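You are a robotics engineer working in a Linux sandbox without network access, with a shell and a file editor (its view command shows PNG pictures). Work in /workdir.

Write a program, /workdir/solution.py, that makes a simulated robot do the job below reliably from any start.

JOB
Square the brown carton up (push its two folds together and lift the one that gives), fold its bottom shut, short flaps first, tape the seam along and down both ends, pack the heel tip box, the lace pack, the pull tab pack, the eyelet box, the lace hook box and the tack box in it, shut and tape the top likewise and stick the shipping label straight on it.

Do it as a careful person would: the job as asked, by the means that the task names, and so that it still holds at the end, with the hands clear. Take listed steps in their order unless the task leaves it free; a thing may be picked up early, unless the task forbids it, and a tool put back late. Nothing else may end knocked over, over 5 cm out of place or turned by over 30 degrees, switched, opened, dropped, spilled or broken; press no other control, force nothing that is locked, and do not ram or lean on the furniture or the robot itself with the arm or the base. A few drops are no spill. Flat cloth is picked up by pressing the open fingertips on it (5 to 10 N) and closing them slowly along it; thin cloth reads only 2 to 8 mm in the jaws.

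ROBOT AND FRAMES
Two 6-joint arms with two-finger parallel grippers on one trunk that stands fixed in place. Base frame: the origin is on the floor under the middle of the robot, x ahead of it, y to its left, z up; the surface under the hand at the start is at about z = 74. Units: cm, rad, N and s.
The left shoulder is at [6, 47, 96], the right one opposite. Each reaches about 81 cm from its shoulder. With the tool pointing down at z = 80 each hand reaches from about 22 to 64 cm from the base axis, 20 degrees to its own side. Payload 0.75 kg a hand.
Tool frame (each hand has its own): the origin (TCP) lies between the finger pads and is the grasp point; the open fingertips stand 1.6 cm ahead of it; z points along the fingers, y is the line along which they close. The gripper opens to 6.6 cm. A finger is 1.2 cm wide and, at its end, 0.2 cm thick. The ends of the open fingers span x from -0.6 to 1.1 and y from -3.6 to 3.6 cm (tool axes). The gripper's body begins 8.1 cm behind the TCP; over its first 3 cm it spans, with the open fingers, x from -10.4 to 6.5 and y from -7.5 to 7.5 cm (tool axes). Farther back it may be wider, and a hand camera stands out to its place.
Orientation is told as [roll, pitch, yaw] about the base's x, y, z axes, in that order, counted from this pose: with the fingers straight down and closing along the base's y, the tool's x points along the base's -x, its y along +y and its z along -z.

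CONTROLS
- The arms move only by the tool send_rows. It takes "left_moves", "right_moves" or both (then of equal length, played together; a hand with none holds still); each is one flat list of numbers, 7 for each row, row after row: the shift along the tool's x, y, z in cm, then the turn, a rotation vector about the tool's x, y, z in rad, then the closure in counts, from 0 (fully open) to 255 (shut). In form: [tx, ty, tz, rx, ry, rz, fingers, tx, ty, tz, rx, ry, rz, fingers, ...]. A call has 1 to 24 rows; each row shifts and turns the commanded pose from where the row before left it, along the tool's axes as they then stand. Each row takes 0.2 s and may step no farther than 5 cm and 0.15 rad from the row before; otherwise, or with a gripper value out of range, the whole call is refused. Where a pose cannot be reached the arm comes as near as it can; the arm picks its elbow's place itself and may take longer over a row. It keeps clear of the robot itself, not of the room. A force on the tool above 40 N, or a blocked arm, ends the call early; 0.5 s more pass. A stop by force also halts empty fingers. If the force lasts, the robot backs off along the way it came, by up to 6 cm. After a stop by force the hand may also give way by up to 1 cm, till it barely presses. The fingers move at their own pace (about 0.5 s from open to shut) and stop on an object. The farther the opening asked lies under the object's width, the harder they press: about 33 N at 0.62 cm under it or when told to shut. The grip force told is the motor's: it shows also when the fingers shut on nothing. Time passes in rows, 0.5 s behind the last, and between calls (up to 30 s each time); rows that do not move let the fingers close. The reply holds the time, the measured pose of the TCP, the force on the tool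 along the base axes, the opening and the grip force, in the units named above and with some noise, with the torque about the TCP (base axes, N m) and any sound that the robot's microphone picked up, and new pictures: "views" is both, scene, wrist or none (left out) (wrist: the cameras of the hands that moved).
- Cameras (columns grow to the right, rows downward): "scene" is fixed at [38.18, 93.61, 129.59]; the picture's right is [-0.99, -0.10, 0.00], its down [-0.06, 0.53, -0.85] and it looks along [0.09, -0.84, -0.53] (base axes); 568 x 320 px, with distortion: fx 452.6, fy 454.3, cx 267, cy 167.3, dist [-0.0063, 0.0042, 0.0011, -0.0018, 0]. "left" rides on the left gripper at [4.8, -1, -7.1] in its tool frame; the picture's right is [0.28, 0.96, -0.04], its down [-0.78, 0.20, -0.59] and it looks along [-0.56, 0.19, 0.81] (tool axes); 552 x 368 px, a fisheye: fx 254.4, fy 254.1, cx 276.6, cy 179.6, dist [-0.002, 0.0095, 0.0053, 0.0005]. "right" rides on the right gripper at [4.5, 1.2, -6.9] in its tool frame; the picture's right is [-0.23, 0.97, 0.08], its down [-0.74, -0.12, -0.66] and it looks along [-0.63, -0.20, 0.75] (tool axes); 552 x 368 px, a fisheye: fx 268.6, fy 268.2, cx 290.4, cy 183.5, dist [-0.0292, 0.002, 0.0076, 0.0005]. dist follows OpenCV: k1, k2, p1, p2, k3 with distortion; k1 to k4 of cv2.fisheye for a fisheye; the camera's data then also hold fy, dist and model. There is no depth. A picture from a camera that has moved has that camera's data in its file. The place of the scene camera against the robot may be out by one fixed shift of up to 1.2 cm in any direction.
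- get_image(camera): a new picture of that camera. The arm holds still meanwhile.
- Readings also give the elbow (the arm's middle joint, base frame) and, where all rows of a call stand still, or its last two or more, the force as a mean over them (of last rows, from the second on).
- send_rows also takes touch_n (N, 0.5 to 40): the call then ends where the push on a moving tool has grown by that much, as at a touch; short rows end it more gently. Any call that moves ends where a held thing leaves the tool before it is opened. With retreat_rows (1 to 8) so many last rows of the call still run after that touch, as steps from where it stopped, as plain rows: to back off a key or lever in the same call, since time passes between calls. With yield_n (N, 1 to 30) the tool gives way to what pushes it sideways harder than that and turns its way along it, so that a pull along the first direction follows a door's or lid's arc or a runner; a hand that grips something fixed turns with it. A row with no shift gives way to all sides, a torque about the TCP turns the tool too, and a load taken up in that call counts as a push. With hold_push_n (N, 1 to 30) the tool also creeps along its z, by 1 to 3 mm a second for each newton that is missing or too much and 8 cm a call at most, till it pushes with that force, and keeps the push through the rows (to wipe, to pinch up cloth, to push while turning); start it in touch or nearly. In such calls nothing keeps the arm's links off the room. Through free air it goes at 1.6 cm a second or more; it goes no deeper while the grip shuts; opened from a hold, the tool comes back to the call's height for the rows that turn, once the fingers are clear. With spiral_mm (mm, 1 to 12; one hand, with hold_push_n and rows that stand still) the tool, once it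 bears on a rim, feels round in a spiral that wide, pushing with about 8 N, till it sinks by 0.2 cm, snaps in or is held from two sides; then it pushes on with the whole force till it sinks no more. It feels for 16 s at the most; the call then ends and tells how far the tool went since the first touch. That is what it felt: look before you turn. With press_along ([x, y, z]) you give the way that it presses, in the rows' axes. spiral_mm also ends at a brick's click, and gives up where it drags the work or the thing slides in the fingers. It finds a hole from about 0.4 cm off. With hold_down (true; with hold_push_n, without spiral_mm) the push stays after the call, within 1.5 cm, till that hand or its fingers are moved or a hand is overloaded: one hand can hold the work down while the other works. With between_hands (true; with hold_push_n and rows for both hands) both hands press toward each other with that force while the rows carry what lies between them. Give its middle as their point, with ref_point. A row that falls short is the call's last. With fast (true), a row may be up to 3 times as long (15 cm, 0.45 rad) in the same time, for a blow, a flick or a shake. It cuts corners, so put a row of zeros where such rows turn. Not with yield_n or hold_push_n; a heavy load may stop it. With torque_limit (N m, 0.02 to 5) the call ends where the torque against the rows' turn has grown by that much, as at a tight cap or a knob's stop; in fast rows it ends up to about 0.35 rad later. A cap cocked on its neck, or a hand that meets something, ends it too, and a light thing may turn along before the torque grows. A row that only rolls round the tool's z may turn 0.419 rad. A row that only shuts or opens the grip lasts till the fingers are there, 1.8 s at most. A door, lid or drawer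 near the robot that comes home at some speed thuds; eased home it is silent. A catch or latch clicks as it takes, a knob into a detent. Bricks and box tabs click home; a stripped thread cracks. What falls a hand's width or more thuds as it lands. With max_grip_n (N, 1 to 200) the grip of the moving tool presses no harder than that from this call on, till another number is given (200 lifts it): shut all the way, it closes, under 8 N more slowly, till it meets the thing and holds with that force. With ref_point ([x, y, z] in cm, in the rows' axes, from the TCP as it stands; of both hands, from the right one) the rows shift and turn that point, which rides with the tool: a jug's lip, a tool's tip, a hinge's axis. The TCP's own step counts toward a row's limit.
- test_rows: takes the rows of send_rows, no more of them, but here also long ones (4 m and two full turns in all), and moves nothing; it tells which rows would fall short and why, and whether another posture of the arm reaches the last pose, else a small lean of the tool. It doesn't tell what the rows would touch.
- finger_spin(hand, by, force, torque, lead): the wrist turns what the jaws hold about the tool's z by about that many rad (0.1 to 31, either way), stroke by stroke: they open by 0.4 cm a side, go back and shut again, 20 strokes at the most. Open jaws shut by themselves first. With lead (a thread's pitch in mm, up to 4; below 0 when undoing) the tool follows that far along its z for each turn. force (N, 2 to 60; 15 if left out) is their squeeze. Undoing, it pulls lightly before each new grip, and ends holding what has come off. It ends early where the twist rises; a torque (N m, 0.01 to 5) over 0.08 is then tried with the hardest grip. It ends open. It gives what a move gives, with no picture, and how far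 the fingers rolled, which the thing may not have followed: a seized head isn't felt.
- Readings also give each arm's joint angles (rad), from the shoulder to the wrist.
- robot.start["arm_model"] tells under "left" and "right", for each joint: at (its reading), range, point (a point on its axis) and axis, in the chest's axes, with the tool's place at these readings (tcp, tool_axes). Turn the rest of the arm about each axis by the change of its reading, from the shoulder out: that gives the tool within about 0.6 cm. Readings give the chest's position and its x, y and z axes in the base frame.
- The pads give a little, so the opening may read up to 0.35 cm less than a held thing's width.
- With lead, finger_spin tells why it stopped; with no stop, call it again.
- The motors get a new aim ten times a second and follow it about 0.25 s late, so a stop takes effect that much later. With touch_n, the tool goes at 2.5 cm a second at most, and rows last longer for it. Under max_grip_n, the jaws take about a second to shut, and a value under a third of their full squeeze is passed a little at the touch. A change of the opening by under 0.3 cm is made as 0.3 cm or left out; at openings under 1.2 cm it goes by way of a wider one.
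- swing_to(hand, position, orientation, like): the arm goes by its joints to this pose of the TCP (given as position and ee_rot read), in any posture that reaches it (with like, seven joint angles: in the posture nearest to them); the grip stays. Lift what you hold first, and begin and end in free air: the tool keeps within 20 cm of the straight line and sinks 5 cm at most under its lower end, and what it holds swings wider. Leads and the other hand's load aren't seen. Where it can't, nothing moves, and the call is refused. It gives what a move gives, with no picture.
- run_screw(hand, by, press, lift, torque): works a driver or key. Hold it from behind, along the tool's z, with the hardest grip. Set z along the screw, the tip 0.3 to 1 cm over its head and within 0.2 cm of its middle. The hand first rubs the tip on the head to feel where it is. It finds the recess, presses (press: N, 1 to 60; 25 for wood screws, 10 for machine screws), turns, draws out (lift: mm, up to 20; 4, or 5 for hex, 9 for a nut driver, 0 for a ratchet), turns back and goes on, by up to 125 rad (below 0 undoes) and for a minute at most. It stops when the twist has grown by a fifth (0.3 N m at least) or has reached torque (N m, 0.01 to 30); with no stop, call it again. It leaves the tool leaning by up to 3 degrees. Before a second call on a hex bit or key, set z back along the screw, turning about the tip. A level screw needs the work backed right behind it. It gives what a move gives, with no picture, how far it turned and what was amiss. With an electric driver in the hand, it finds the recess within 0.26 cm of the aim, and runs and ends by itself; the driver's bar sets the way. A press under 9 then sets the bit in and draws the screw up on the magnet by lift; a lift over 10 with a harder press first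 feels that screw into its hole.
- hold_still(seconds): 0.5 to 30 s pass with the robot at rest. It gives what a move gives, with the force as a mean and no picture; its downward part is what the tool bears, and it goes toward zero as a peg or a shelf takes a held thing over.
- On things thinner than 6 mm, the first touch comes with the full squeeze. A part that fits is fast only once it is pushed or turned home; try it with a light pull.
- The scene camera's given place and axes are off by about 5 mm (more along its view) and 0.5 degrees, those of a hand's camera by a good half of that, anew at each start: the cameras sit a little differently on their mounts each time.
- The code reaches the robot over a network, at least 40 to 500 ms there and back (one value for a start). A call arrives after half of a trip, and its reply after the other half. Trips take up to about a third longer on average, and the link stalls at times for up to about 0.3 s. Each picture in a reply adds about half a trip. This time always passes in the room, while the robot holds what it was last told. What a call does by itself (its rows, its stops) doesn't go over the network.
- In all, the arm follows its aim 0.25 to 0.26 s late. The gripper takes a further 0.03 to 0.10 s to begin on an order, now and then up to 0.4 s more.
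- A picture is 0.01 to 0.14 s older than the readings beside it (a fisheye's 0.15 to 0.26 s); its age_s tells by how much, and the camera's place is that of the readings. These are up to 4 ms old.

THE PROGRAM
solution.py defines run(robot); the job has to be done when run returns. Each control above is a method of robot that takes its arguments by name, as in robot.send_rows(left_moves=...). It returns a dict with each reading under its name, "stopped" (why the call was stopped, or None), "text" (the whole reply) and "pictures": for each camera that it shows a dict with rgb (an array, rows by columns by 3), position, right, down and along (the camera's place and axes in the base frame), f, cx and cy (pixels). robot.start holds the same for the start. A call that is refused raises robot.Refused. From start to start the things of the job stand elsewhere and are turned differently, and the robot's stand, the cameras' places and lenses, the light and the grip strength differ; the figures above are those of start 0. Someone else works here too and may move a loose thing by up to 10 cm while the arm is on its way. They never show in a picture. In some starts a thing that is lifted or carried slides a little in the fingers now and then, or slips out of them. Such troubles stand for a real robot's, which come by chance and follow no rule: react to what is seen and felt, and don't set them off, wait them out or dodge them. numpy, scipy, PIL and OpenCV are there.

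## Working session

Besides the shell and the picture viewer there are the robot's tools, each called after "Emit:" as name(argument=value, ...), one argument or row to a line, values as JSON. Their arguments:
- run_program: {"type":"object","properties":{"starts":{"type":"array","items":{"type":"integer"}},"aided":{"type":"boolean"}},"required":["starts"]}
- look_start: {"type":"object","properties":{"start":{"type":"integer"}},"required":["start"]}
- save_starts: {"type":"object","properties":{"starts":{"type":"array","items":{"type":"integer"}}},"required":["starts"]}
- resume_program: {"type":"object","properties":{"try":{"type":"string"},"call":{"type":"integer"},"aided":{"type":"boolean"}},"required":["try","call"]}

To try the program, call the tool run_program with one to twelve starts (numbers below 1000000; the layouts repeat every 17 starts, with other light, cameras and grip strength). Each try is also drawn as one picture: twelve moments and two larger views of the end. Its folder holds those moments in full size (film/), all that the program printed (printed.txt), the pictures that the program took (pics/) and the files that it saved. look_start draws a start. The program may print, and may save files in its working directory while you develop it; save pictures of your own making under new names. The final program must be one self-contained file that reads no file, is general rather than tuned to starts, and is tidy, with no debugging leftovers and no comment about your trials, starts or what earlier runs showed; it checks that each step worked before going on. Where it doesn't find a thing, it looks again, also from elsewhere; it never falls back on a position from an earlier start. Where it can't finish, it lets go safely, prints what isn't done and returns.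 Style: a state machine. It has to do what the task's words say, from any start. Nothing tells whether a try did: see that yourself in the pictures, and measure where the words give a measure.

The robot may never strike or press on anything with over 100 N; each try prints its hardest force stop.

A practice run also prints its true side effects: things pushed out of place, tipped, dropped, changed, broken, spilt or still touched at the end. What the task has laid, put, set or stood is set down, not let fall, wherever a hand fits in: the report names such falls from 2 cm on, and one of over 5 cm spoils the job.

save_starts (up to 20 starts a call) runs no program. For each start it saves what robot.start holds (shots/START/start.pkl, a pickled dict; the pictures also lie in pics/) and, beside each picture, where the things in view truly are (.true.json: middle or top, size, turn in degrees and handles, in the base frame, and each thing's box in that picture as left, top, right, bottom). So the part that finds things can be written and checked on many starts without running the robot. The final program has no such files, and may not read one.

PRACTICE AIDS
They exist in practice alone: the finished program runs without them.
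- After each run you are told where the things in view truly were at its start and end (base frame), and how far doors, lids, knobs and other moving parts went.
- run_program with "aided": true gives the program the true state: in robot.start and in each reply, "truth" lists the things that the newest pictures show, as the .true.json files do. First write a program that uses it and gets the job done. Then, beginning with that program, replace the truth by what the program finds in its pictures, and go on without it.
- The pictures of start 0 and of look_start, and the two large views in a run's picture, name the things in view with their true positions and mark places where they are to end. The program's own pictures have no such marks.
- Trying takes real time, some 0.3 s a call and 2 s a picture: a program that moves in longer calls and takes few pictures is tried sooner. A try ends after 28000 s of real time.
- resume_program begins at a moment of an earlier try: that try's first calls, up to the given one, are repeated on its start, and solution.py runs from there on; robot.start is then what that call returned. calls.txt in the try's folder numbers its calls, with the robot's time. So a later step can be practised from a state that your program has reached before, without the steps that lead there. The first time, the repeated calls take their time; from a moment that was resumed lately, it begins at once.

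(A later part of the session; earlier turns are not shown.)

```bash
cd /workdir && cat src/g_fold.py
```

```text
class Mover(Watcher):
    """Bringing the carton to a place where the hands have room for the next step."""
    FLAT_SITE, FOLDING_SITE, PACKING_SITE, TAPING_SITE = (41, -2, -90), (43, 0, -90), (41, 8, -78), (42, -10, -35)

    def cost_at(self, carton, planners):
        was, self.carton, cost = self.carton, carton, 0.0
        for planner in planners:
            cost += planner().cost if cost < self.limit else 0
        self.carton = was
        return cost

    def leeway(self, carton):
        """How far a carton is from the nearest thing, or from hanging too far over the table's edge."""
        boxes = carton.boxes()
        spots = np.array(list(itertools.product(np.linspace(-1, 1, 9), [0], np.linspace(-1, 1, 4))))
        points = boxes.p[:, None] + np.einsum("bij,bcj->bci", boxes.R, spots * boxes.half[:, None])
        inside = min(cv2.pointPolygonTest(self.outline, (x, y), True) for x, y, _ in boxes.corners()[:4, [0, 1]].reshape(-1, 3))
        return min(Boxes(sum(self.things.values(), FRAME)).distance(points).min(), inside + 2.5)

    def plan_shift(self, there):
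        stages = [self.carton.toward(there, s) for s in np.linspace(0, 1, 5)]
        if not there.stands():
            return self.plan_drag(stages)
        upright = [k for k in range(4) if abs(there.upper_folds()[k]) < 0.25]
        if self.carton.corner != there.corner:
            return self.plan_each({arm: self.pinches(stages, [self.carton.short_toward(arm)], [0]) for arm in self.arms.values()},
                                  without=["carton"], width=4)
        if FRONT in upright or BACK in upright:
            ways = self.pinches(stages, [k for k in upright if k in (FRONT, BACK)], (-8, -4, 0, 4, 8))
            bias = [3 * (1 + way[1].R[2, 2]) + 0.05 * norm(way[1].p - self.carton.middle()) - 0.6 for way in ways]
            return min(self.plan(arm, ways, bias, without=["carton"], width=4) for arm in self.arms.values())
        return self.plan_carry(stages)

    def plan_drag(self, stages):
        """Both hands press on the flat carton."""
        frames = [Pose((*carton.middle()[:2], self.table + 2 * CARD + above), rz(wrap(yaw_of(carton.pose) + SQUARE, math.pi)))
                  for carton, above in [(stages[0], 5)] + [(carton, 0.2) for carton in stages] + [(stages[-1], 5)]]
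        ways = {arm: [[frame * tips((x, -arm.link.sign * y, 0), aim(arm.link.sign * heading, 79), 0.25) for frame in frames]
                      for x in (0, -8) for y in (12, 17) for heading in (90, 45)] for arm in self.arms.values()}
        return self.plan_each(ways, bias=np.repeat((0, 1), 4), touch=["table"], without=["carton"], width=6.6)

    @staticmethod
    def pinches(stages, flaps, places):
        """Ways for a hand that comes from above round an upright flap."""
        stages = [(stages[0], 6)] + [(carton, 0) for carton in stages] + [(stages[-1], 6)]
        return [[carton.crease(k, carton.upper_folds()[k]) * tips((along, 0, FLAP - 3.3 + above), ry(rad(180 + tilt)) @ rz(rad(spin)))
                 for carton, above in stages] for k in flaps for along in places for tilt in range(-45, 46, 15) for spin in (0, 180)]

    def plan_carry(self, stages):
        """Both open hands astride two opposite upright edges."""
        def hands(carton, loose, dip, spin, diagonal):
            frame = Pose((*carton.middle()[:2], max(carton.middle()[2] - 1, self.table + 6)), rz(yaw_of(carton.pose) + half_turn))
            headings = [90 + 90 * s - 45 * diagonal for s in (-1, 1)]
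            return tuple(frame * tips((s * (LONG / 2 + CARD), -s * diagonal * (SHORT / 2 + CARD), 0), aim(heading, dip, spin), 0.25)
                         .moved(rz(rad(heading))[:, 0] * (3.3 - loose)) for s, heading in zip((-1, 1), headings))

        half_turn = math.pi * (stages[2].pose.R[1, 0] > 0)
        ways = [[hands(stages[0], 6, *hold)] + [hands(carton, -0.6, *hold) for carton in stages] + [hands(stages[-1], 6, *hold)]
                for hold in itertools.product((15, 30, 45), (0, 180), (1, -1))]
        return self.plan_both(ways, without=["carton"], width=6.6)

    def bring_to_site(self, usual, *planners, corner=None):
        """Move the carton, if that serves the steps to come or it has to be given another corner. Tells whether it was moved."""
        here, shape = self.carton, Carton(self.carton.pose, corner or self.carton.corner, self.carton.folds)
        middle, spread = vec(*usual[:2], yaw_of(here.pose) + wrap(rad(usual[2]) - yaw_of(here.pose), math.pi)), vec(10, 12, 0.5)
        strays = np.random.default_rng(0).uniform(-1.7, 1.7, (5000, 3))
        least, best, tried = math.inf if corner else self.cost_at(here, planners) - 1, None, np.full((1, 3), 9.0)
        needed = min(0.3, self.leeway(here) - 0.5)
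        for spacing, stray in itertools.product((0.6, 0.3, 0.1), [np.zeros(3)] + sorted(strays, key=norm)):
            if stray @ stray + 0.7 + len(tried) / 25 > least or len(tried) > 200 or np.linalg.norm(tried - stray, axis=1).min() < spacing:
                continue
            there = shape.at(*middle + stray * spread)
            if self.leeway(there) > 0.5 and all(self.leeway(here.toward(there, s)) > needed for s in (0.5, 0.25, 0.75)):
                tried = np.vstack([tried, stray])
                cost = stray @ stray + max(2 - self.leeway(there), 0) ** 2 + self.cost_at(there, planners)
                plan = self.plan_shift(there) if cost < least else None
                if plan and plan.cost < self.limit and cost + plan.cost / 2 < least:
                    least, best = cost + plan.cost / 2, (plan, there)
        print("   site", len(tried), least)
        if best:
            self.shift(*best)
        return bool(best)

    def shift(self, plan, there):
        pinched = plan.width < 6
        self.park(*(arm for arm in self.arms.values() if arm not in plan.ways))
        self.begin(plan, gap(plan.width))
        self.confirm_carton()
        self.follow(plan, 1, 2, pace=1.2)
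        if pinched:
            self.set_grip(plan.ways, SHUT)
        self.doubts.append(self.carton.toward(there, 0.5))
        self.carton = there
        for here in (1, 3):
            if not there.stands():
                self.press(dict.fromkeys(plan.ways, -UP), 22, 1.3)
            self.go(self.pressed_on(plan, here, here + 3), pace=0.9)
        if pinched:
            self.set_grip(plan.ways, gap(plan.width))
        self.follow(plan, -1, pace=1.2)
        self.see_carton()


class Folder(Mover):
    """Opening, turning and folding the carton."""
    RISING = ((20, 0, 68, 0, 2.6), (35, 0, 66, 0, 1.9), (50, 0.25, 58, 0, 1.4), (65, 0.7, 50, 0, 1.2), (80, 1, 42, 0.5, 1.0), (94, 1, 37, 1.3, 0.8))
    BENDING = ((104, 1.1, 0.7), (116, 0.6, 0.5), (126, 0.2, 0.3), (134, 0, 0.2), (130, 0, 0.2), (110, 0, 0.2), (100, -0.5, 0), (85, -4, 0))
    CREASING = ((0, 4), (0, 1), (20, 0), (40, 0), (60, 0), (80, 0), (95, 0), (103, 0), (80, 0), (55, 1), (40, 4))

    def along_carton(self):
        """The arm at the carton's left wall and the one at its right wall."""
        return (self.left, self.right)[::1 if self.carton.pose.R[1, 0] < 0 else -1]

    def opened(self, skid):
        return Carton(self.carton.pose * Pose((skid, 0, 0)), rad(80))

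    def at_folds(self, finger, corner, foot=0.0, deep=0.0, push=0.0, lifts=(-0.25, 0.0), dip=68):
        """One hand as a stop at the fold that stays down, and one astride the fold that gives, a finger (1 or -1) so deep under it."""
        site = Pose((*self.carton.pose(-LONG / 2, SHORT / 2, 0)[:2], self.table), rz(yaw_of(self.carton.pose)))
        c, s = math.cos(rad(corner)), math.sin(rad(corner))
        fold = vec(foot + LONG + (SHORT - deep) * c + CARD * s - push, 0, CARD + (SHORT - deep) * s - CARD * c + lifts[1])
        return (site * tips((foot, 0, CARD + lifts[0]), aim(0, dip), -0.25),
                site * tips(fold, aim(180, np.interp(corner, (90, 140), (70, 52)), -90 * finger), 0.25, 3.3 * finger))

    def plan_opening(self):
        """The carton skids toward the lifting hand as it opens; the cost takes in standing it up from there."""
        now, plans, rising = math.degrees(self.carton.corner), [], np.array(self.RISING).T
        rising = np.array([np.interp(np.maximum(rising[0], now), rising[0], column) for column in rising])
        rising[1] -= rising[1, 0]
        for finger, skid in itertools.product((-1, 1), (8, 13)):
            hands = lambda *stage, **more: self.at_folds(finger, *stage, **more)
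            way = [hands(now, -1, 0, -1.6, lifts, rising[2, 0]) for lifts in ((7, 7), (0.4, -0.6))]
            way += [hands(corner, share * skid, deep, push, (0.5 if share else 0, 0), dip) for corner, share, dip, deep, push in rising.T]
            skid *= rising[1, -1]
            way += [(hands(0, skid - back, lifts=(lift, 0), dip=44)[0], way[-1][1]) for back, lift in ((4, 6), (22, 20))]
            way += [(way[-1][0], hands(corner, skid, deep, push)[1]) for corner, deep, push in self.BENDING]
            plan = self.plan_both([way], 0.2 * (finger + 1) + 0.1 * (skid - 8), self.along_carton(),
                                  touch=["board"], without=["carton", "table"], width=6.6, margin=1.5)
            plan.choice = finger, skid
            plan.cost += min(self.cost_at(self.opened(skid), [self.plan_turning] * int(plan.cost < self.limit)) / 2, 10)
            plans.append(plan)
        return min(plans)

    def lift_fold(self, plan):
        """Feel for the table, push the folds of the flat carton together, and lift the one that gives."""
        (stop, lifter), finger = self.along_carton(), plan.choice[0]
        squeeze = lambda: (lifter.pose.p - lifter.goal.p - stop.pose.p + stop.goal.p) @ self.carton.pose.R[:, 0]
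        play = lambda pairs, pace: self.go(dict(zip((stop, lifter), map(list, zip(*pairs)))), pace=pace)
        play([self.at_folds(finger, 0, -1, 0, -1.6, (-0.25, -0.5))], 1.2)
        low = stop.pose(-0.25, 0, TIP)[2] - self.table - CARD
        high = lifter.pose(0.25, 3.3 * finger, TIP)[2] - self.table + (1.0, 1.1, 0.85)[self.setbacks % 3]
        pinch = lambda push, lift=0, foot=0, off=0: self.at_folds(finger, 0, foot, 0, push, (low + off, high + lift))
        play([pinch(-1.6, 0, -1, 0.3), pinch(-0.7, off=0.1), pinch(-0.7)], 1.2)
        self.settle(lifter, within=0.1)
        play([pinch(2.8), pinch(2.9, 2.5)], 0.4)
        print("   pinch", low, high, squeeze())
        self.check(squeeze() > 1.5, "a hand has slipped off its fold")
        rising = list(zip(*plan.ways.values()))[2:4]
        play(rising, 0.5)
        print("   given", squeeze())
        if not 0.7 < squeeze() < 2.8:
            play([rising[0], pinch(1, 2.5)], 1.2)
            raise Setback("the fold does not give")

    def open_up(self):
        """Raise the fold, and bend the creases past square so that they stay."""
        plan = self.plan_opening()
        self.begin(plan, OPEN)
        self.confirm_carton()
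        self.follow(plan, 1, 2, pace=1.2)
        self.doubts += [Carton(self.carton.pose, rad(corner)) for corner in (15, 45)]
        if self.carton.is_flat():
            self.lift_fold(plan)
        else:
            self.follow(plan, 2, 4, pace=0.8)
        self.carton = self.opened(plan.choice[1])
        self.follow(plan, 4, 8, pace=1.2)
        self.follow(plan, 8, 10)
        self.follow(plan, 10, 14, pace=1.2)
        self.wait(5)
        self.follow(plan, 14, pace=1.2)
        self.see_carton()

    def on_flap(self, k, fold, dip, spin, off=0.0, skew=0.0, reach=6.0, along=0.0):
        """The fingertips on the outer face of an upper flap."""
        out = self.carton.crease(k).R[:, 1]
        return tips(self.carton.crease(k, rad(fold))(along, CARD / 2 + off, reach),
                    aim(math.degrees(math.atan2(-out[1], -out[0])) + skew, dip, spin), 0.25)

    def overfold(self):
        """How far the short flaps are bent in so that they stay down; the goods leave less room for it."""
        return 142 if self.carton.upper_end() == BOTTOM else 122

    def plan_short(self):
        stages = [(0, 4), (0, 1)] + [(fold, 0) for fold in np.linspace(15, self.overfold(), 8)]
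        ways = {arm: [[self.on_flap(self.carton.short_toward(arm), fold, np.interp(fold, (0, 130), (40, dip)), spin, off, skew, 5.6) for fold, off in stages]
                      for dip in (65, 75, 85) for spin in (0, 180) for skew in (0, -12, 12)] for arm in self.arms.values()}
        for way in sum(ways.values(), []):
            way.append(way[-1].ahead(-15))
        return self.plan_each(ways, touch=["carton"], without=self.carton.upper_parts()[1::2], width=6.6, margin=1.0)

    def fold_short(self):
        plan = self.plan_short()
        self.begin(plan, OPEN)
        self.confirm_carton()
        self.follow(plan, 1, -1, pace=1.0)
        self.carton.upper_folds()[1::2] = rad(0.6 * self.overfold())
        self.wait(10)
        self.follow(plan, -1)
        self.see_carton()

    def pushes(self, k, stages, places):
        return [[self.on_flap(k, fold, np.interp(fold, (0, 90), dips), spin, off, skew, along=along) for fold, off in stages]
                for dips in ((15, 40), (25, 60)) for spin in (0, 90, 180, 270) for skew in (-50, -25, 0, 25, 50) for along in places]

    def plan_tuck(self):
        """One hand holds both short flaps down while the other folds a long flap over them."""
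        carton, plans = self.carton, []
        for holder, k in itertools.product(self.arms.values(), (FRONT, BACK)):
            lid = Pose(carton.lid().p, axes(UP, y=-carton.crease(k).R[:, 1]))
            sweep = [(carton.crease(k, rad(fold)).ahead(FLAP / 2), (LONG / 2, CARD / 2, FLAP / 2)) for fold in range(0, 91, 15)]
            wedges = [[lid * tips((0, y, z), aim(-90, dip, spin + twist), 0.25) for z in (11, 4, -2.7)]
                      for y in (2.8, 3.5, 4.2) for dip in (84, 90, 96) for spin in (0, 180) for twist in (0, -10, 10)]
            hold = self.plan(holder, wedges, margin=1.2, without=carton.upper_parts()[1::2], width=6.6, extra=sweep)
            if hold.cost < self.limit:
                push = self.plan(self.other(holder), self.pushes(k, self.CREASING, (-7, 7)), touch=["carton"], without=carton.upper_parts(),
                                 width=0, other=hold.angles[holder][-1])
                hold = Plan(hold.cost + push.cost, {**hold.ways, **push.ways}, {**hold.angles, **push.angles}, k)
            plans.append(hold)
        return min(plans)

    def tuck(self):
        plan = self.plan_tuck()
        self.begin(plan, OPEN, SHUT)
        self.confirm_carton()
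        (holder, wedge), (folder, push) = plan.ways.items()
        self.go({holder: wedge[1:]}, pace=1.2)
        self.settle(holder, within=0.5)
        self.go({folder: push[1:-3]}, pace=0.8)
        self.carton.upper_folds()[[LEFT, RIGHT, plan.choice]] = np.radians((87, 87, 52))
        self.wait(8)
        self.go({holder: wedge[1::-1]})
        self.go({folder: push[-3:]})
        self.see_carton()

    def plan_long(self):
        """Both long flaps are pressed down; one that has been folded before goes ahead and steadies the carton."""
        ways = {}
        for arm in self.arms.values():
            k = self.carton.facing(0, arm.link.sign)
            ahead = self.carton.upper_folds()[k] > 0.5
            stages = ((35, 4), (50, 0), (75, 0)) + ((103, 0),) * 8 + self.CREASING[-3:] if ahead else self.CREASING[:1] * 3 + self.CREASING
            ways[arm] = self.pushes(k, stages, [0])
        slant = [abs(skew) / 50 + 0.6 * (spin % 180 > 0) for _ in range(2) for spin in (0, 90, 180, 270) for skew in (-50, -25, 0, 25, 50)]
        return self.plan_each(ways, bias=slant, touch=["carton"], without=self.carton.upper_parts(), width=1.5)

    def fold_long(self):
        plan = self.plan_long()
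        self.begin(plan, gap(1.5))
        self.confirm_carton()
        self.follow(plan, 1, -3, pace=1.0)
        self.carton.upper_folds()[:] = np.radians((53, 88, 53, 88))
        self.wait(8)
        self.follow(plan, -3)
        self.see_carton()

    def plan_turning(self):
        """Both hands press on the short walls and turn the carton about its long axis, till the end that is to be shut next is up.

        The plan's choice is how the carton lies after each quarter turn.
        """
        carton, plans = self.carton, []
        level = rz(wrap(yaw_of(carton.pose) + SQUARE, math.pi) - SQUARE)
        first = Pose(carton.middle() + carton.pose.R[:, 2] * 2 * bool(self.taped), level)
        held = Carton(first.inv() * Pose(carton.middle(), carton.pose.R), SQUARE, carton.folds)
        profile, end = held.boxes().corners().reshape(-1, 3), held.pose.R[:, 2] * (TOP if self.taped else BOTTOM)

        def frame(angle, lift=0.0):
            return Pose((*first.p[:2], self.table + lift - (profile @ rx(angle)[2]).min()), level @ rx(angle))

        def hand(frame, side, spin, loose):
            R = frame.R @ aim(90 + 90 * side, 0, side * spin)
            return tips(frame(side * (LONG / 2 + CARD + loose), 0, 0), R @ ry(np.clip(-R[2, 0] / 4, -0.12, 0.17)))

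        for whole in (angle for angle in SQUARE * vec(1, -1, 2, -2) if rx(angle)[2] @ end > 0.7):
            lifted = [frame(angle, 2.3) for angle in np.linspace(0, whole, 9)]
            stages = [(frame(0, 2), 4), (frame(0), 1), (frame(0), -0.3)] + [(each, -0.3) for each in lifted]
            stages += [(frame(whole), -0.3), (frame(whole), 1), (frame(whole, 2), 4)]
            spins = [spin for spin in range(0, 360, 15) if abs(aim(0, 0, spin)[:, 1] @ end) < 0.72 and (self.taped or spin % 90 == 45)]
            plan = self.plan_both([[(hand(each, -1, spin, loose), hand(each, 1, spin, loose)) for each, loose in stages] for spin in spins],
                                  without=["carton"], width=4.5, margin=1.5)
            turned = lambda frame: Carton(frame * held.pose, SQUARE, carton.folds)
            plan.cost += 5 * max(1.5 - min(self.leeway(turned(each)) for each in lifted[1:]), 0)
            plan.choice = [turned(frame(angle)) for angle in np.linspace(0, whole, 1 + round(abs(whole) / SQUARE))[1:]]
            plans.append(plan)
        return min(plans)

    def make_room(self):
        """Push the lying carton along, if that gives the hands more room at its ends."""
        carton = self.carton
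        slid = lambda by: Carton(carton.pose * Pose((by, 0, 0)), carton.corner, carton.folds)
        by = min(range(-12, 13, 2), key=lambda by: 2.5 * bool(by) + abs(by) / 10 + self.cost_at(slid(by), [self.plan_turning]))
        if by:
            site = Pose(carton.middle(), axes(UP, x=carton.pose.R[:, 0] * by))
            ways = [[site * tips((x - LONG / 2 - CARD, 0, 0), aim(0, dip, spin), 0.25) for x in (-3, abs(by), abs(by) - 3)]
                    for dip in (15, 30, 45) for spin in (0, 180)]
            plan = self.plan(self.along_carton()[by < 0], ways, without=["carton"], width=6.6)
            self.park(*(arm for arm in self.arms.values() if arm not in plan.ways))
            self.begin(plan, OPEN)
            self.carton = slid(by)
            self.follow(plan, 1, pace=1.0)
            self.see_carton()

    def turn_over(self):
        """A carton that meets the table too early has swung between the hands; it is laid back, or it would topple."""
        plan = self.plan_turning()
        self.begin(plan, gap(plan.width))
        self.confirm_carton()
        self.follow(plan, 1, 3, pace=1.0)
        self.press({arm: unit(way[2].p - way[1].p) for arm, way in plan.ways.items()}, 25, 1.2)
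        turning = self.pressed_on(plan, 2, -2)
        self.go(turning, pace=1.0)
        self.doubts += plan.choice
        upright = self.taped or sum((arm.pose.p - arm.goal.p)[2] for arm in turning) < 1.1 + 0.4 * self.setbacks
        if upright:
            self.carton = plan.choice[-1]
            self.follow(plan, -2, pace=1.0)
        else:
            self.go({arm: (plan.ways[arm][:2] + way)[::-1] for arm, way in turning.items()}, pace=1.0)
        self.see_carton()
```

```bash
cd /workdir && sed -n 1,330p src/h_job.py
```

```text
def on_tape_line(lid, s, lean, press):
    """Pose of the gun with its roller so far along the tape's line from the lid's middle, leaning back and pressed in."""
    beyond = abs(s) - (LONG / 2 + CARD)
    bend, off = np.clip(beyond / 2, 0, 1) * SQUARE, ROLLER - press
    roller = vec(np.sign(s) * (min(abs(s), LONG / 2 + CARD) + off * math.sin(bend)), 0, off * math.cos(bend) - max(beyond - 2, 0))
    return lid * Pose(roller, axes(vec(0, 1, 0), x=vec(-math.sin(rad(lean)), 0, -math.cos(rad(lean)))))


def gun_grasp(dip=41, along=-17.3, deep=-1.9):
    """The hand on the gun's handle; the gun hangs in the fingers till the handle's end bears on the hand."""
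    return tips((along, HANDLE[1], deep), aim(0, dip, 180))


class Taper(Folder):
    """Working with the tape gun."""
    FAR_HALF = ((-20, 7, -2), (-20, 0, 2), (-17.5, 2, 2), (-15, 5, 2), (-14.4, 9, 0.8), (-13.2, 13, -0.1), (-11, 13, -0.3),
                (-11, 13, 1.3), (0, 5, 1.3))
    NEAR_HALF = ((0, 5, 1.3), (6, 5, 1.3), (11, 10, 1.3), (11.5, 15, -0.3), (13.4, 35, -0.5), (15.2, 52, -0.5), (15.2, 56, 2),
                 (17.3, 56, 2), (19.5, 56, 2), (19.5, 30, 1), (19.5, 30, -2.5), (14, 30, -4))

    def __init__(self, robot):
        super().__init__(robot)
        self.gun = self.gun_home = self.grasp = None
        self.gun_has_fallen = False

    def note_gun(self, pose):
        self.gun, self.things["gun"] = pose, gun_parts(pose)

    def hold_gun(self, grasp):
        self.grasp, gun = grasp, grasp.inv()
        self.right.carry(np.c_[gun(GUN_BALLS[:, :3]), GUN_BALLS[:, 3]], (0.5, gun(-11, 4.5, -0.3)), gun.R[:, 2])

    def plan_at_gun(self, gun, heights):
        """The hand may be a little skew on the handle, where its wrist would be at a stop."""
        holds = list(itertools.product(range(50, 81, 6), (0, -6, 6, -12, 12), (0, -6, 6)))
        grasps = [gun * tips(gun_grasp()(0, 0, TIP), rx(rad(roll)) @ aim(skew, dip, 180)) for dip, skew, roll in holds]
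        return self.plan(self.right, [[grasp.moved(UP * above) for above in heights] for grasp in grasps],
                         [dip / 20 - 2.5 + abs(skew) / 8 + abs(roll) / 5 for dip, skew, roll in holds], touch=["gun", "table"], width=5, margin=1.5)

    def room_round(self, gun):
        return (self.carton.boxes().distance(gun(GUN_BALLS[:, :3])) - GUN_BALLS[:, 3]).min()

    def see_gun(self):
        near, finder = vec(*self.gun(ROLL_AXLE)[:2], self.table), find_fallen_gun if self.gun_has_fallen else find_gun
        views = [self.look((self.right, self.gun(-14, 5, 0), 30, (0, lean, -1)))[0] for lean in (0.6, -0.6) if self.gun_has_fallen]
        self.note_gun(self.search("tape gun", self.right, self.gun(-17, 5, 0), 27, lambda views: finder(views, near, 17), views)[0])

    def plan_righting(self):
        """Draw the gun toward its place: by its handle, rolling it toward its plate, or else with open fingers pressed on its roll.

        The plan's choice is the closure and the gun's last pose.
        """
        arm, now, plans = self.right, gun_site(self.gun), []
        now[4] = wrap(now[4] + SQUARE / 2) - SQUARE / 2
        change = gun_site(self.gun_home) - now
        change[2], change[4] = wrap(change[2]), np.clip(0.6 * change[4], -rad(85), rad(85))
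        handle, roll = (Pose(self.gun(point), rz(now[2])) for point in ((-21, HANDLE[1], 0), ROLL_AXLE))
        holds = [(handle * tips(-1.4 * UP, aim(0, dip, spin)), SHUT) for dip in range(50, 131, 16) for spin in (0, 180)]
        holds += [(roll * tips(1.2 * UP, aim(heading, 78)), OPEN) for heading in range(0, 360, 30) if abs(self.gun.R[2, 2]) > 0.9]
        strays = np.random.default_rng(0).normal(size=(60, 3)) * np.outer(np.linspace(0, 1, 60), (9, 9, 1.8))
        strays = [np.r_[stray, 0, 0] for stray in strays if cv2.pointPolygonTest(self.outline, tuple(now[:2] + change[:2] + stray[:2]), True) > 4]
        left_over = np.linalg.norm(np.divide(strays, (10, 10, 1, 1, 1)), axis=1)
        shares = np.array([(min(1.5 * s, 1), min(1.5 * s, 1), s * s, s, s * s) for s in np.linspace(0, 1, 15)])
        for hand, grip in holds:
            grasp = self.gun.inv() * hand
            arm.carry(np.c_[grasp.inv()(GUN_BALLS[:, :3]), GUN_BALLS[:, 3] - 0.6])
            free = 1 if grip == SHUT else (1, 1, 0, 0, 0)
            guns = [[gun_on(self.table, now + share * free * (change + stray)) for share in shares] for stray in strays]
            ways = [[hand.moved(6 * UP), *(gun * grasp for gun in way), (way[-1] * grasp).ahead(-6)] for way in guns]
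            plans.append(self.plan(arm, ways, left_over + 4 * (grip == OPEN), touch=["gun", "table"], width=6.6, margin=1.5))
            plans[-1].choice = grip, guns[plans[-1].choice][-1]
        arm.carry()
        return min(plans)

    def ready_gun(self):
        """Find the gun, and set it right step by step if it has fallen and cannot be taken as it lies."""
        arm = self.right
        for _ in range(6):
            self.see_gun()
            if self.gun.R[2, 2] > 0.9 and self.plan_at_gun(self.gun, (7, 0, 14)).cost < 12:
                return
            plan = self.plan_righting()
            grip, gun = plan.choice
            self.begin(plan, OPEN)
            self.follow(plan, 1, 2, pace=1.0)
            self.set_grip([arm], grip)
            self.check(arm.width > 1.2, "the hand has missed the tape gun")
            self.note_gun(gun)
            self.follow(plan, 2, -1, pace=1.0)
            self.set_grip([arm], OPEN)
            self.follow(plan, -1)
        raise Setback("the tape gun cannot be set right")

    def take_gun(self):
        """Lift the gun with a light grip, so that it swings down till its handle bears on the hand, then hold it fast."""
        arm, plan = self.right, self.plan_at_gun(self.gun, (7, 0, 14))
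        self.begin(plan, gap(5))
        self.confirm("tape gun", arm, self.gun, GUN_RED, RED)
        if not self.gun_has_fallen and norm(self.gun(ROLL_AXLE) - self.gun_home(ROLL_AXLE)) > 4:
            self.gun_home = self.gun
        self.follow(plan, 1, 2, pace=1.2)
        self.check(self.settle(arm), "the hand does not get to the tape gun")
        self.set_grip([arm], SHUT, max_grip_n=16)
        self.check(1.2 < arm.width < 3, "the hand has missed the tape gun")
        del self.things["gun"]
        self.hold_gun(gun_grasp())
        self.follow(plan, 2, pace=0.8)
        self.set_grip([arm], SHUT, max_grip_n=200)

    def see_grasp(self):
        """Show the gun to the left hand's camera, to learn how it hangs in the fingers."""
        arm = self.right
        shown = [[Pose((x, y, self.table + z), rz(rad(yaw))) * Pose(-ROLL_AXLE) * self.grasp]
                 for x in (40, 46) for y in (8, 0) for z in (24, 32) for yaw in (40, 60, 80)]
        self.begin(self.plan(arm, shown, margin=4), pace=2.5)
        hub = (arm.pose * self.grasp.inv())(-15, 5, 0)
        views = [self.look((self.left, hub, 24, sight))[0] for sight in ((0.6, -0.5, -0.7), (-0.1, -0.6, -0.8))]
        held = lambda x: gun_grasp(*x[:3]) * Pose((0, x[3], 0), rz(x[4]) @ rx(x[5]))
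        shape = lambda x: Boxes(placed(arm.pose * held(x).inv(), GUN_RED))
        fit = max((Fit(views, shape, (dip, -17.3, -1.9, 0, 0, 0), (8, 0.3, 0.3, 0.1, 0.02, 0.02), RED, 0.4, 0.8).run(20, 12, 6, 3, 3)
                   for dip in (41, 55)), key=lambda fit: fit.share)
        print("   grasp", fit.x, fit.share)
        if fit.share < 0.4:
            raise Setback("the tape gun is not in the hand as it should be")
        self.hold_gun(held(fit.x))

    def put_gun_back(self):
        """Lay the gun where it was, or a little farther from the carton."""
        arm, grasp = self.right, self.grasp
        away = unit((self.gun_home(ROLL_AXLE) - self.carton.middle()) * (1, 1, 0))
        place = self.gun_home.moved(away * np.clip(3.5 + 2 * self.setbacks - self.room_round(self.gun_home), 0, 2 + self.setbacks / 3))
        arm.carry()
        plan = self.plan_at_gun(place, (14, 7, 0, 8))
        self.hold_gun(grasp)
        self.begin(plan, pace=2.5)
        self.follow(plan, 1, 3, pace=0.6)
        self.note_gun(place)
        self.grasp = None
        arm.carry()
        self.set_grip([arm], gap(5))
        self.follow(plan, 3)

    def plan_tape(self):
        """The gun's way, and a hold for the left hand, for the far half of the seam; its choice is the same for the near half."""
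        lid, grasp, halves = self.carton.lid(), self.grasp, []
        room = dict(touch=["carton"], without=self.carton.upper_parts() + ["gun"], margin=1.5)
        self.hold_gun(grasp or gun_grasp())
        way = [on_tape_line(lid, *stage) * self.grasp for stage in self.FAR_HALF + self.NEAR_HALF]
        whole, middle = self.plan(self.right, [way], width=2, **room), len(self.FAR_HALF)
        astride = [tips((7, 0, 0), aim(heading, dip, spin), 0.25) for dip in (60, 50, 40) for spin in (0, 180) for heading in (180, 165)]
        aside = [tips((x, -6.3, 0), aim(heading, dip, spin), 0.25)
                 for x in (5, 1) for heading in (90, 115, 140) for dip in (35, 50) for spin in (0, 90, 180, 270)]
        for first, last, holds, width, high in ((0, middle, astride, 6.6, 9), (middle, len(way), aside, 0, 4)):
            steps = [first, first, *range(first, last)]
            gun = Plan(whole.cost / 2, {self.right: [way[i] for i in steps]}, {self.right: whole.angles[self.right][steps]})
            ways = [[(lid * hold).moved(UP * above) for above in (high, 4) + (-0.4,) * (last - first)] for hold in holds]
            halves.append(self.best_together([(hold, gun) for hold in self.rated(self.left, ways, width=width, **room)], 3))
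        far, near = halves
        if not grasp:
            far.cost += max(4.5 - self.room_round(self.gun), 0) ** 2 / 3
            self.grasp = None
            self.right.carry()
        return Plan(far.cost + near.cost, far.ways, far.angles, near)

    def tape_hangs_on(self):
        """Whether tape has been heard to come off the roll since it was last heard to be cut."""
        return re.findall(r"\b(?:rip|snap)\b", self.heard)[-1:] == ["rip"]

    def roll(self, *stages):
        self.go({self.right: [on_tape_line(self.carton.lid(), *stage) * self.grasp for stage in stages]}, pace=0.5)

    def roll_on_wall(self, stages, give, press=2.0):
        """Roll with a firm press, told by how far the arm gives; the gun is leant against its giving. Gives the last press."""
        arm = self.right
        for s, lean, _ in stages:
            for _ in range(4):
                self.roll((s, lean + np.sign(s) * 2 * (press - 2), press))
                given = self.carton.lid().R[:, 0] @ ((arm.pose * self.grasp.inv()).p - (arm.goal * self.grasp.inv()).p) * np.sign(s)
                if given > give or press > 4.2:
                    break
                press = min(press + 1.2 * (give + 0.3 - given), 4.3)
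            print("   wall %.1f press %.1f given %.1f" % (s, press, given))
        return press

    def start_tape(self):
        """Roll up the far end; once more and firmer, if the tape is not heard to take."""
        for more in range(3):
            stages = [(s, lean - 4 * more, press) for s, lean, press in self.FAR_HALF[1:4]]
            press = self.roll_on_wall(stages[:2], 1.8 + 0.3 * more)
            if self.tape_hangs_on():
                return self.roll_on_wall(stages[2:], 1.6, press)
            self.roll((*stages[1][:2], -2), self.FAR_HALF[0])
        raise Setback("the tape does not take")

    def run_tape(self):
        """Tape up the far end, along the seam and down the near end, while the left hand holds the flaps and the carton."""
        left, far = self.left, self.plan_tape()
        near = far.choice
        self.begin(far, OPEN, SHUT, pace=2.5)
        self.confirm_carton()
        self.follow(far, 1, 3, pace=1.0)
        self.press({left: -UP}, 27, 3.4)
        self.carton.upper_folds()[:] = SQUARE
        self.start_tape()
        self.roll(*self.FAR_HALF[4:])
        self.go({left: far.ways[left][1:2]})
        self.travel({left: near.angles[left][0]}, SHUT)
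        self.go({left: near.ways[left][2:3]}, pace=1.0)
        self.press({left: -UP}, 27, 3.4)
        self.roll(*self.NEAR_HALF[1:6])
        self.cut_tape(self.roll_on_wall(self.NEAR_HALF[6:9], 1.5))
        self.go({left: near.ways[left][1:2]})

    def cut_tape(self, press):
        """Tip the blade into the tape and draw back; again and farther, if no snap is heard."""
        end, lean, _ = self.NEAR_HALF[8]
        for tipped in (30, 25, 20):
            self.roll((end, lean, press), (end, tipped, press - 1))
            if not self.tape_hangs_on():
                break
        self.roll(*self.NEAR_HALF[-2:])

    def tape_seen(self, views):
        """The share of the seam, and of the strip down each end, that the pictures show under tape."""
        lid, shares = self.carton.lid(), []
        views = views + self.look(*((arm, lid(end * LONG / 2, 0, -3), 24, lid.R @ (-end, 0, -1)) for arm, end in ((self.left, 1), (self.right, -1))))
        for view in views:
            view.hide(self.carton.boxes())
        for first, last in ((-11, 11), (-18, -15), (15, 18)):
            strip = np.array([[on_tape_line(lid, s, 0, ROLLER - 0.1)(0, 0, y) for s in np.linspace(first, last, 12)] for y in (-0.8, 0.8)])
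            shares.append(float((plan_view(views, strip, TAPE) + 0.1 >= plan_view(views, strip, CARDBOARD)).mean()))
        return shares


def on_label(place, x, z, skew, dip, spin):
    """The hand at a label; however skew it holds, the label bends straight across."""
    return place * tips((x, 0, z), ry(rad(dip)) @ aim(skew, 0, spin), 0.25)


class Packer(Taper):
    """Putting the goods in and the label on."""
    SLOTS = {"heel tip box": (1, 1), "lace pack": (1, -1), "pull tab pack": (-1, 1), "eyelet box": (-1, -1), "lace hook box": (0, 1), "tack box": (0, -1)}

    def __init__(self, robot):
        super().__init__(robot)
        self.halves = {}
        self.waiting, self.lifted, self.packed = list(ITEMS), set(), {}
        self.label, self.label_laid = None, None
        self.carried = None

    def note_item(self, name, foot):
        self.things[name] = [(foot.ahead(self.halves[name][2]), self.halves[name])]

    def floor(self):
        """Frame on the carton's floor, with x along it and away from the left shoulder."""
        along = self.carton.pose.R[:, 0] * np.sign(self.carton.pose.R[:, 0] @ (self.carton.middle() - self.left.link.shoulder))
        return Pose((*self.carton.middle()[:2], self.table + 2 * CARD), axes(UP, x=along))

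    def slot(self, name):
        """How far along its row an item goes: to an end wall, or midway between its neighbours."""
        end, row = self.SLOTS[name]
        if end:
            return self.packed.get(name) or end * (LONG / 2 - 0.5 - self.halves[name][0])
        return sum(self.slot(other) - side * self.halves[other][0] for other, (side, r) in self.SLOTS.items() if side and r == row) / 2

    def plans_in(self, name):
        """Ways to set an item down in its slot, each with the tilt in the fingers that it asks for."""
        floor, half, x, row = self.floor(), self.things[name][0][1], self.slot(name), self.SLOTS[name][1]

        def inside(share, above, lean, spin, roll=20):
            R = rx(rad(roll * row)) @ aim(0, 90 - lean, spin)
            return floor * tips((share * x, 11 * R[1, 2], max(2 * half[2] - 1.9, 0.7) + 0.34 * half[1] + above), R, 0.25)

        puts = list(itertools.product(range(-44, 45, 4), (0, 180)))
        ways = [[inside(0.4, 20, max(lean, 12), spin, 8), inside(0.8, 8, max(lean, 0.7 * lean), spin), inside(0.92, 2.5, lean, spin), inside(1, 0, lean, spin)]
                for lean, spin in puts]
        plans = self.rated(self.left, ways, margin=1.2, touch=["carton", "table"], width=2 * half[1] + 0.9)
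        return [(plan, -lean if spin else lean) for plan, (lean, spin) in zip(plans, puts)]

    def plan_packing(self):
        return max(min(self.plans_in(name))[0] for name in self.waiting)

    def plans_on(self, name, item, half):
        """Ways to take an item across its y, each with its tilt in the fingers; a far one may have to be taken askew."""
        plans = []
        for skew in (0, -12, 12, -24, 24, -33, 33):
            width = 2 * half[1] / math.cos(rad(skew)) + abs(skew) / 35 + 1.4
            height = lambda roll: max(2 * half[2] - 1.9, 0.7, 0.3 + width / 2 * abs(math.sin(rad(roll))))
            rolls = [roll for roll in range(-32, 33, 8) if height(roll) + half[1] * abs(math.tan(rad(roll))) < 2 * half[2] - 0.55]
            picks = list(itertools.product(range(-54, 55, 9), (skew, 180 + skew), rolls))
            grasps = [item * tips((0, 0, height(roll) - half[2]), aim(heading, 90 - tilt) @ rx(rad(roll)), 0.25) for tilt, heading, roll in picks]
            bias = [abs(roll) / 5 / half[2] + (tilt / 60) ** 2 + abs(skew) / 6 + 10 * max(width - 6.6, 0) for tilt, _, roll in picks]
            takes = self.rated(self.left, [[grasp.ahead(-2).moved(UP * 4), grasp] for grasp in grasps], bias, 1.0,
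                               touch=["table", "board"], without=[name], width=min(width, 6.6))
            plans += [(take, tilt) for take, (tilt, _, _) in zip(takes, picks)]
            for take, pick in zip(takes, picks):
                take.choice = pick
        return sorted(plans)[:60]

    def plan_push(self, name):
        """Push one end of a far item that lies across round, so that it points more toward the shoulder."""
        (item, half), = self.things[name]
        outward = -item.inv()(self.left.link.shoulder)[:2]
        x, y = np.sign(outward)
        pivot, spot = vec(-2 * x, 0, 0), (half + (-0.6, 0.3, -0.8)) * (x, -y, -1)
        arc = [item(pivot + rz(rad(angle) * x * y) @ (spot - pivot)) + UP * above for angle, above in ((-12, 6), (-12, 0), (15, 0), (45, 0), (35, 0), (35, 6))]
        heading = math.degrees(math.atan2(*(item.p - self.left.link.shoulder)[1::-1]))
        ways = [[tips(point, aim(heading + skew, dip, spin), 0.25) for point in arc] for skew in (0, -25, 25) for dip in (35, 45, 55, 70, 85) for spin in (0, 180)]
        needless = norm(outward) < 45 or abs(unit(outward)[1]) < 0.5
        return self.plan(self.left, ways, 6 * needless, touch=["table", "board"], without=[name], width=0, margin=1.0)

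    def see_item(self, name):
        """Find an item anew, and give the ways to take it; a short one is noted crosswise if it is easier to take by its ends."""
        (item, half), = self.things[name]
        near = item.ahead(-half[2]).p
        foot, half = self.search(name, self.left, near, 22, lambda views: find_tumbled(views, name, self.halves[name], near, 17))
        self.halves[name], item = half, foot.ahead(half[2])
        boxes = [(item, half)] + [(item * Pose(R=rz(SQUARE)), half[[1, 0, 2]])] * int(half[0] < 2.95)
        takes, self.things[name] = min((self.plans_on(name, *box), [box]) for box in boxes)
        return takes

    def pack_item(self, name):
        """Take an item and set it down in its slot."""
        arm, takes = self.left, self.see_item(name)
        push = self.plan_push(name)
        if takes[0][0].cost > push.cost + 9 - 2 * self.setbacks:
            self.begin(push, SHUT)
            self.follow(push, 1, pace=0.8)
```

```bash
cd /workdir && sed -n 331,640p src/h_job.py
```

```text
            takes = self.see_item(name)
        (item, half), = self.things[name]
        (take, _), (put, _) = min(itertools.product(takes, self.plans_in(name)),
                                  key=lambda pair: pair[0][0].cost + pair[1][0].cost + ((pair[0][1] - pair[1][1]) / 18) ** 2)
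        print("   pack", name, take.choice, _, take.cost, put.cost)
        if put.cost > self.limit:
            raise Setback("the hand does not reach into the carton")
        self.begin(take, gap(take.width))
        off = self.confirm(name, arm, item, [(Pose(), half)], edge_tint(name))
        self.go({arm: [pose.moved(off) for pose in take.ways[arm]]}, pace=1.0)
        self.check(self.settle(arm, within=0.25), "the hand does not get to the " + name)
        self.go({arm: [(None, SHUT)]}, max_grip_n=15)
        if abs(arm.width - 2 * half[1]) > 1.2:
            raise Setback("the hand has missed the " + name)
        held = take.ways[arm][1].inv() * item
        arm.carry(np.array([(*held(s * (half[0] - half[1]), 0, 0), half[1] * 1.15) for s in (-1, 1)]), (0.1, held.p))
        self.carried = name, take, self.things.pop(name)
        self.lifted.add(name)
        self.follow(take, 0, 1)
        self.begin(put, pace=3.0)
        self.confirm_carton()
        self.follow(put, 1, 3, pace=1.2)
        self.settle(arm, within=0.25)
        self.follow(put, 3, pace=0.8)
        self.carried = None
        self.things[name] = [(arm.pose * held, half)]
        arm.carry()
        self.set_grip([arm], gap(arm.width + 0.9), max_grip_n=200)
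        self.go({arm: [put.ways[arm][3].ahead(-2.5)] + put.ways[arm][1::-1]})

    def see_inside(self, name):
        """Look into the carton for an item, and note where it lies."""
        for lean in (0.12, 0.35, -0.1):
            views = self.look((self.left, self.floor()(self.slot(name) / 2, 0, 0), 33, self.floor().R @ (lean * np.sign(self.slot(name)), 0, -1)))
            self.see_carton(views=views + self.pictures("scene"))
            views[0].hide(self.carton.boxes())
            sure, foot, _ = find_tumbled(views, name, self.halves[name], self.floor().p, 9)
            print("   inside", name, sure, self.floor().inv() * foot, self.slot(name))
            if sure > 0.43 and oblong((LONG / 2, SHORT / 2))(self.floor().inv()(foot.p)[:2]) < 0:
                self.packed[name] = self.floor().inv()(foot.p)[0]
                self.things.pop(name, None)
                return True
        return False

    def note_label(self, pose):
        self.label, self.things["feeder"] = pose, [(pose * Pose((2.6, 0, -0.05 - FEEDER[2])), FEEDER)]

    def take_label(self):
        """Pinch the label's free end and peel it off the feeder. Gives the skew and spin of the hand on it."""
        arm = self.right
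        self.note_label(self.search("shipping label", arm, self.label.p, 24, lambda views: find_label(views, self.label.p, 17))[0])
        stages = ((-10, 1.2), (-4.4, 0), (-4.4, 1), (-4.6, 3), (-5.5, 6), (-8, 9), (-12, 12))
        holds = list(itertools.product((0, -10, 10), range(15, 46, 5), (90, 270)))
        ways = [[on_label(self.label, x, z, *hold) for x, z in stages] for hold in holds]
        laying = {spin: min(self.plan_label(0, spin).cost, 2 * self.limit) for spin in (90, 270)}
        plan = self.plan(arm, ways, [abs(skew) / 5 + abs(dip - 20) / 10 + laying[spin] / 2 for skew, dip, spin in holds], touch=["feeder"], width=3, margin=1.2)
        self.begin(plan, gap(3))
        self.confirm("shipping label", arm, self.label, [(Pose(), LABEL)], GREY)
        self.settle(arm)
        self.follow(plan, 1, 2, pace=1.0)
        self.settle(arm)
        self.set_grip([arm], SHUT)
        self.follow(plan, 2, pace=0.6)
        left_behind = locate(self.pictures(arm.side, "scene"), [(Pose(), LABEL)], PAPER, [(0, self.label)], (1, 1, 0.2, 0.1, 0.001))[0]
        print("   left behind", left_behind)
        self.check(left_behind < 0.55, "the hand has missed the shipping label")
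        up = vec(0, np.sign(arm.pose.R[2, 1]), 0)
        arm.carry(np.array([(x, -up[1] * z / 4, z + TIP, 2.2) for x in (-2, 2) for z in (3, 8)]), up=up)
        return holds[plan.choice][::2]

    def label_places(self):
        """Where the leaflet shows the label: along the seam, in the middle of a long flap."""
        return [self.carton.lid() * Pose((0, y, 0), rz(yaw)) for y in (3.9, -3.9) for yaw in (math.pi, 0)]

    def plan_label(self, skew=0, spin=270):
        """The right hand lays the label down from its far end on, while the left one holds the carton."""
        lid, plans = self.carton.lid(), []
        stages = ((-2.5, 10), (-2.2, 6.5), (-3.2, 4.5), (-4, 2.5), (-4.3, 1.3), (-5.4, 1.3), (-6.5, 1.3), (-9, 2), (-10, 8))
        for number, place in enumerate(self.label_places()):
            lays = [[on_label(place, x, z, skew, dip, spin) for x, z in stages] for dip in (28, 35)]
            holds = [[tips(2.15 * lid.p - 1.15 * place.p + UP * above, lid.R @ aim(heading, dip, roll), 0.25) for above in (4,) + (0,) * 8]
                     for heading in (90, 115, 140) for dip in (35, 50, 65) for roll in (90, 270)]
            plans.append(self.plan_each({self.left: holds, self.right: lays}, touch=["carton"], width=1.4))
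            plans[-1].choice = number
        return min(plans)

    def lay_label(self, hold):
        arm, plan = self.right, self.plan_label(*hold)
        self.begin(plan, SHUT, pace=2.5)
        self.confirm_carton()
        self.follow(plan, 1, 2, pace=1.0)
        self.press({self.left: -UP}, 20, 1.4)
        self.settle(arm)
        self.go({arm: plan.ways[arm][2:5]}, pace=0.5)
        arm.carry()
        self.label_laid = self.label_places()[plan.choice]
        self.set_grip([arm], gap(1.4))
        self.go({arm: plan.ways[arm][5:8]}, pace=0.4)
        self.go({arm: plan.ways[arm][8:], self.left: [None, plan.ways[self.left][0]]})

    def see_label(self):
        """Find the label on the carton."""
        self.see_carton()
        lid = self.carton.lid().p
        self.label_laid = self.search("label on the carton", self.right, lid, 26, lambda views: find_label(views, lid, 8))[0]
        print("   label", self.carton.lid().inv() * self.label_laid)
        return self.label_laid

    def press_label(self):
        ways = [[self.label_laid * tips((x, 0, z), aim(heading, dip, spin), 0.25) for x in (3.8, 0, -3.8) for z in (3, 0, 3)]
                for heading in range(0, 360, 45) for dip in (70, 85) for spin in (0, 180)]
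        plan = min(self.plan(arm, ways, touch=["carton"], width=3) for arm in self.arms.values())
        self.begin(plan, gap(3))
        for first, last in ((1, 2), (2, 5), (5, 8)):
            self.follow(plan, first, last, pace=1.0)
            self.press(dict.fromkeys(plan.ways, -UP), 20, 1.3)
        self.follow(plan, 8)


class Job(Packer):
    """The job as a state machine: each state does a step, checks it, and names the state that comes next."""
    TRIES = 5

    def survey(self):
        self.things = {"unknown": [(Pose((60, 0, self.table)), (40, 90, 10)), (Pose((88, 0, self.table + 14)), (30, 50, 20))]}
        self.carton, views = None, []
        for arm in self.arms.values():
            self.anchor(arm)
        for x, y, dip, spin in ((36, 42, 84, 0), (42, 38, 80, 150), (34, 15, 86, 0)):
            self.travel({arm: arm.link.postures(Pose((x, -arm.link.sign * y, 108), aim(0, dip, -arm.link.sign * spin)))[0] for arm in self.arms.values()}, OPEN)
            views += self.pictures(*SIDES, *["scene"] * (not views))
        score, guess = find_flat_carton(views, self.table)
        if score < 0.3:
            raise Setback("the flat carton is not to be seen")
        for arm in self.arms.values():
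            views += self.look_round(arm, Carton(lying(*guess), FLAT).middle())
        fit = calibrate(views, self.eyes.values(), guess)
        print("   calibrated", score, fit.share, fit.x[:4], np.degrees(self.left.offsets), np.degrees(self.right.offsets))
        for arm in self.arms.values():
            self.anchor(arm)
        if fit.share < 0.7:
            raise Setback("the pictures of the flat carton do not agree")
        self.table, self.carton, self.views = fit.x[3], Carton(lying(*fit.x[:4]), FLAT), views
        return self.take_stock

    def take_stock(self):
        tint, self.outline = find_table_top(self.views, self.carton, self.table)
        sure, leaflet, _ = find_leaflet(self.views, self.table, tint)
        if sure > 0.4:
            self.things["leaflet"] = [(leaflet * part * Pose((3, 0, 0)), np.add(half, (3, 0, 0))) for part, half in LEAFLET]
        board, scale = self.search("spares board", self.left, (50, 36, self.table), 38, lambda views: find_board(views, self.table), self.views)
        self.things["board"] = [(board.moved(-BOARD * UP), BOARD * scale)]
        near = vec(52, -28, self.table)
        self.gun_home = self.search("tape gun", self.right, near, 35, lambda views: find_gun(views, near, 30), self.views)[0]
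        self.note_gun(self.gun_home)
        near = vec(66, -28, self.table + 2 * FEEDER[2])
        self.note_label(self.search("shipping label", self.right, near, 30, lambda views: find_label(views, near, 30), self.views)[0])
        views = [self.look((self.left, board.p, 32, sight))[0] for sight in ((0, 0, -1), (0.3, 0.6, -1), (0.3, -0.6, -1))]
        for name, (size, _) in ITEMS.items():
            alike = [2 * half.max() / ITEMS[other][0][0] for other, half in self.halves.items() if other.split()[-1] == name.split()[-1]]
            finder = lambda views: find_tumbled(views, name, vec(*size) / 2 * np.median(alike or [1]), board.p, 9 + 2 * len(views), 0.05)
            foot, self.halves[name] = self.search(name, self.left, board.p, 32, finder, views)
            self.note_item(name, foot)
        del self.things["unknown"]
        return self.square_up

    def square_up(self):
        if self.carton.is_flat():
            self.bring_to_site(self.FLAT_SITE, self.plan_opening)
        if self.carton.corner < rad(72):
            self.open_up()
        self.check(self.carton.corner > rad(72), "the carton has not stayed open")
        return self.stand

    def stand(self):
        if not self.carton.stands():
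            self.make_room()
            self.turn_over()
        self.check(self.carton.stands(), "the carton does not stand")
        return self.shut_short_flaps

    def shut_short_flaps(self):
        if self.carton.upper_folds()[1::2].max() < 0.25:
            self.bring_to_site(self.FOLDING_SITE, self.plan_short, *[self.plan_tuck] * bool(self.taped), corner=None if self.taped else SQUARE)
            self.check(abs(self.carton.corner - SQUARE) < rad(4), "the carton is not square")
        self.fold_short()
        self.check(self.carton.upper_folds()[1::2].min() > rad(55), "a short flap has not stayed down")
        return self.shut_long_flaps

    def shut_long_flaps(self):
        if self.carton.upper_folds()[1::2].min() < rad(79) and self.carton.upper_folds()[::2].max() < 0.5:
            self.bring_to_site(self.PACKING_SITE, self.plan_tuck)
            self.tuck()
            self.check(self.carton.upper_folds()[::2].max() > 0.5, "the long flap has not gone over the short ones")
        self.bring_to_site(self.TAPING_SITE, self.plan_tape, self.plan_long)
        self.fold_long()
        self.check(self.carton.upper_folds().min() > rad(35), "a flap has not stayed down")
        return self.tape

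    def tape(self):
        self.ready_gun()
        if self.plan_tape().cost > 14 - 4 * self.setbacks:
            self.bring_to_site(self.TAPING_SITE, self.plan_tape)
        self.take_gun()
        self.see_grasp()
        self.run_tape()
        self.put_gun_back()
        views = self.see_carton()
        self.check(self.carton.upper_folds()[::2].min() > rad(68), "the tape does not hold the flaps")
        self.carton.upper_folds()[:] = SQUARE
        shares = self.tape_seen(views)
        print("   tape", shares)
        self.check(min(shares) > 0.7, "the tape does not run along the seam and down both ends")
        self.taped.add(self.carton.upper_end())
        return self.stick_label if TOP in self.taped else self.turn

    def turn(self):
        if self.carton.upper_end() == BOTTOM:
            if self.carton.stands():
                self.bring_to_site(self.PACKING_SITE, self.plan_turning)
            else:
                self.make_room()
            self.turn_over()
        self.check(self.carton.upper_end() == TOP, "the carton does not stand on its bottom")
        return self.pack

    def pack(self):
        """An item that gives trouble waits till the others are out of its way."""
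        if not (self.waiting[0] in self.lifted and self.see_inside(self.waiting[0])):
            if self.setbacks == 3:
                self.waiting.append(self.waiting.pop(0))
            self.bring_to_site(self.PACKING_SITE, self.plan_packing)
            self.pack_item(self.waiting[0])
            self.check(self.see_inside(self.waiting[0]), "the %s is not in the carton" % self.waiting[0])
        del self.waiting[0]
        return self.pack if self.waiting else self.shut_short_flaps

    def stick_label(self):
        if not self.label_laid:
            self.bring_to_site(self.TAPING_SITE, self.plan_label)
            self.lay_label(self.take_label())
        self.see_label()
        self.press_label()
        self.check(abs(wrap(yaw_of(self.see_label()) - yaw_of(self.carton.pose), SQUARE)) < rad(8), "the label is not straight")
        return self.finish

    def finish(self):
        self.park(self.left, self.right)

    def let_go(self):
        """Put down what the hands hold, and take them off what they touch."""
        if self.carried:
            name, take, self.things[name] = self.carried
            if self.left.width > 2:
                self.travel({self.left: take.angles[self.left][0]}, pace=3.0)
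                self.follow(take, 1, pace=1.0)
            else:
                self.note_item(name, Pose((*self.left.pose.p[:2], self.table + BOARD[2])))
            self.carried = None
        if self.grasp and self.right.width > 1.2:
            self.put_gun_back()
        elif self.grasp:
            self.note_gun(gun_on(self.table, gun_site(self.right.pose * self.grasp.inv()) * (1, 1, 1, 0, 0)))
            self.grasp, self.gun_has_fallen = None, True
        for arm in self.arms.values():
            arm.carry()
            self.move({arm: [(None, gap(arm.width + 1.5)), None, None]}, max_grip_n=200)
            away = arm.goal.ahead(-3).moved(UP * 2)
            if arm.link.slack(arm.link.nearest(away, arm.goal_q)) > 0.03:
                self.move({arm: [away]}, pace=1.0)

    def undone(self):
        steps = [("squaring the carton up", self.carton and self.carton.corner > rad(55)), ("shutting and taping the bottom", BOTTOM in self.taped)]
        steps += [("packing the " + name, name in self.packed) for name in ITEMS]
        steps += [("shutting and taping the top", TOP in self.taped), ("sticking the label on straight", False)]
        return ", ".join(step for step, done in steps if not done)

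    def give_up(self):
        for step in (self.let_go, self.finish):
            try:
                step()
            except (Setback, self.robot.Refused) as trouble:
                self.report(step, trouble)
        print("Not done: " + self.undone())

    def run(self):
        state = self.survey
        while state:
            if self.setbacks == self.TRIES:
                return self.give_up()
            try:
                if self.setbacks:
                    self.let_go()
                    if self.carton:
                        self.see_carton()
                state, self.setbacks = self.enter(state), 0
            except (Setback, self.robot.Refused) as trouble:
                self.setbacks += 1
                self.report(state, trouble)

    def enter(self, state):
        return state()

    def report(self, state, trouble):
        print("%s: %s" % (state.__name__, trouble))
```

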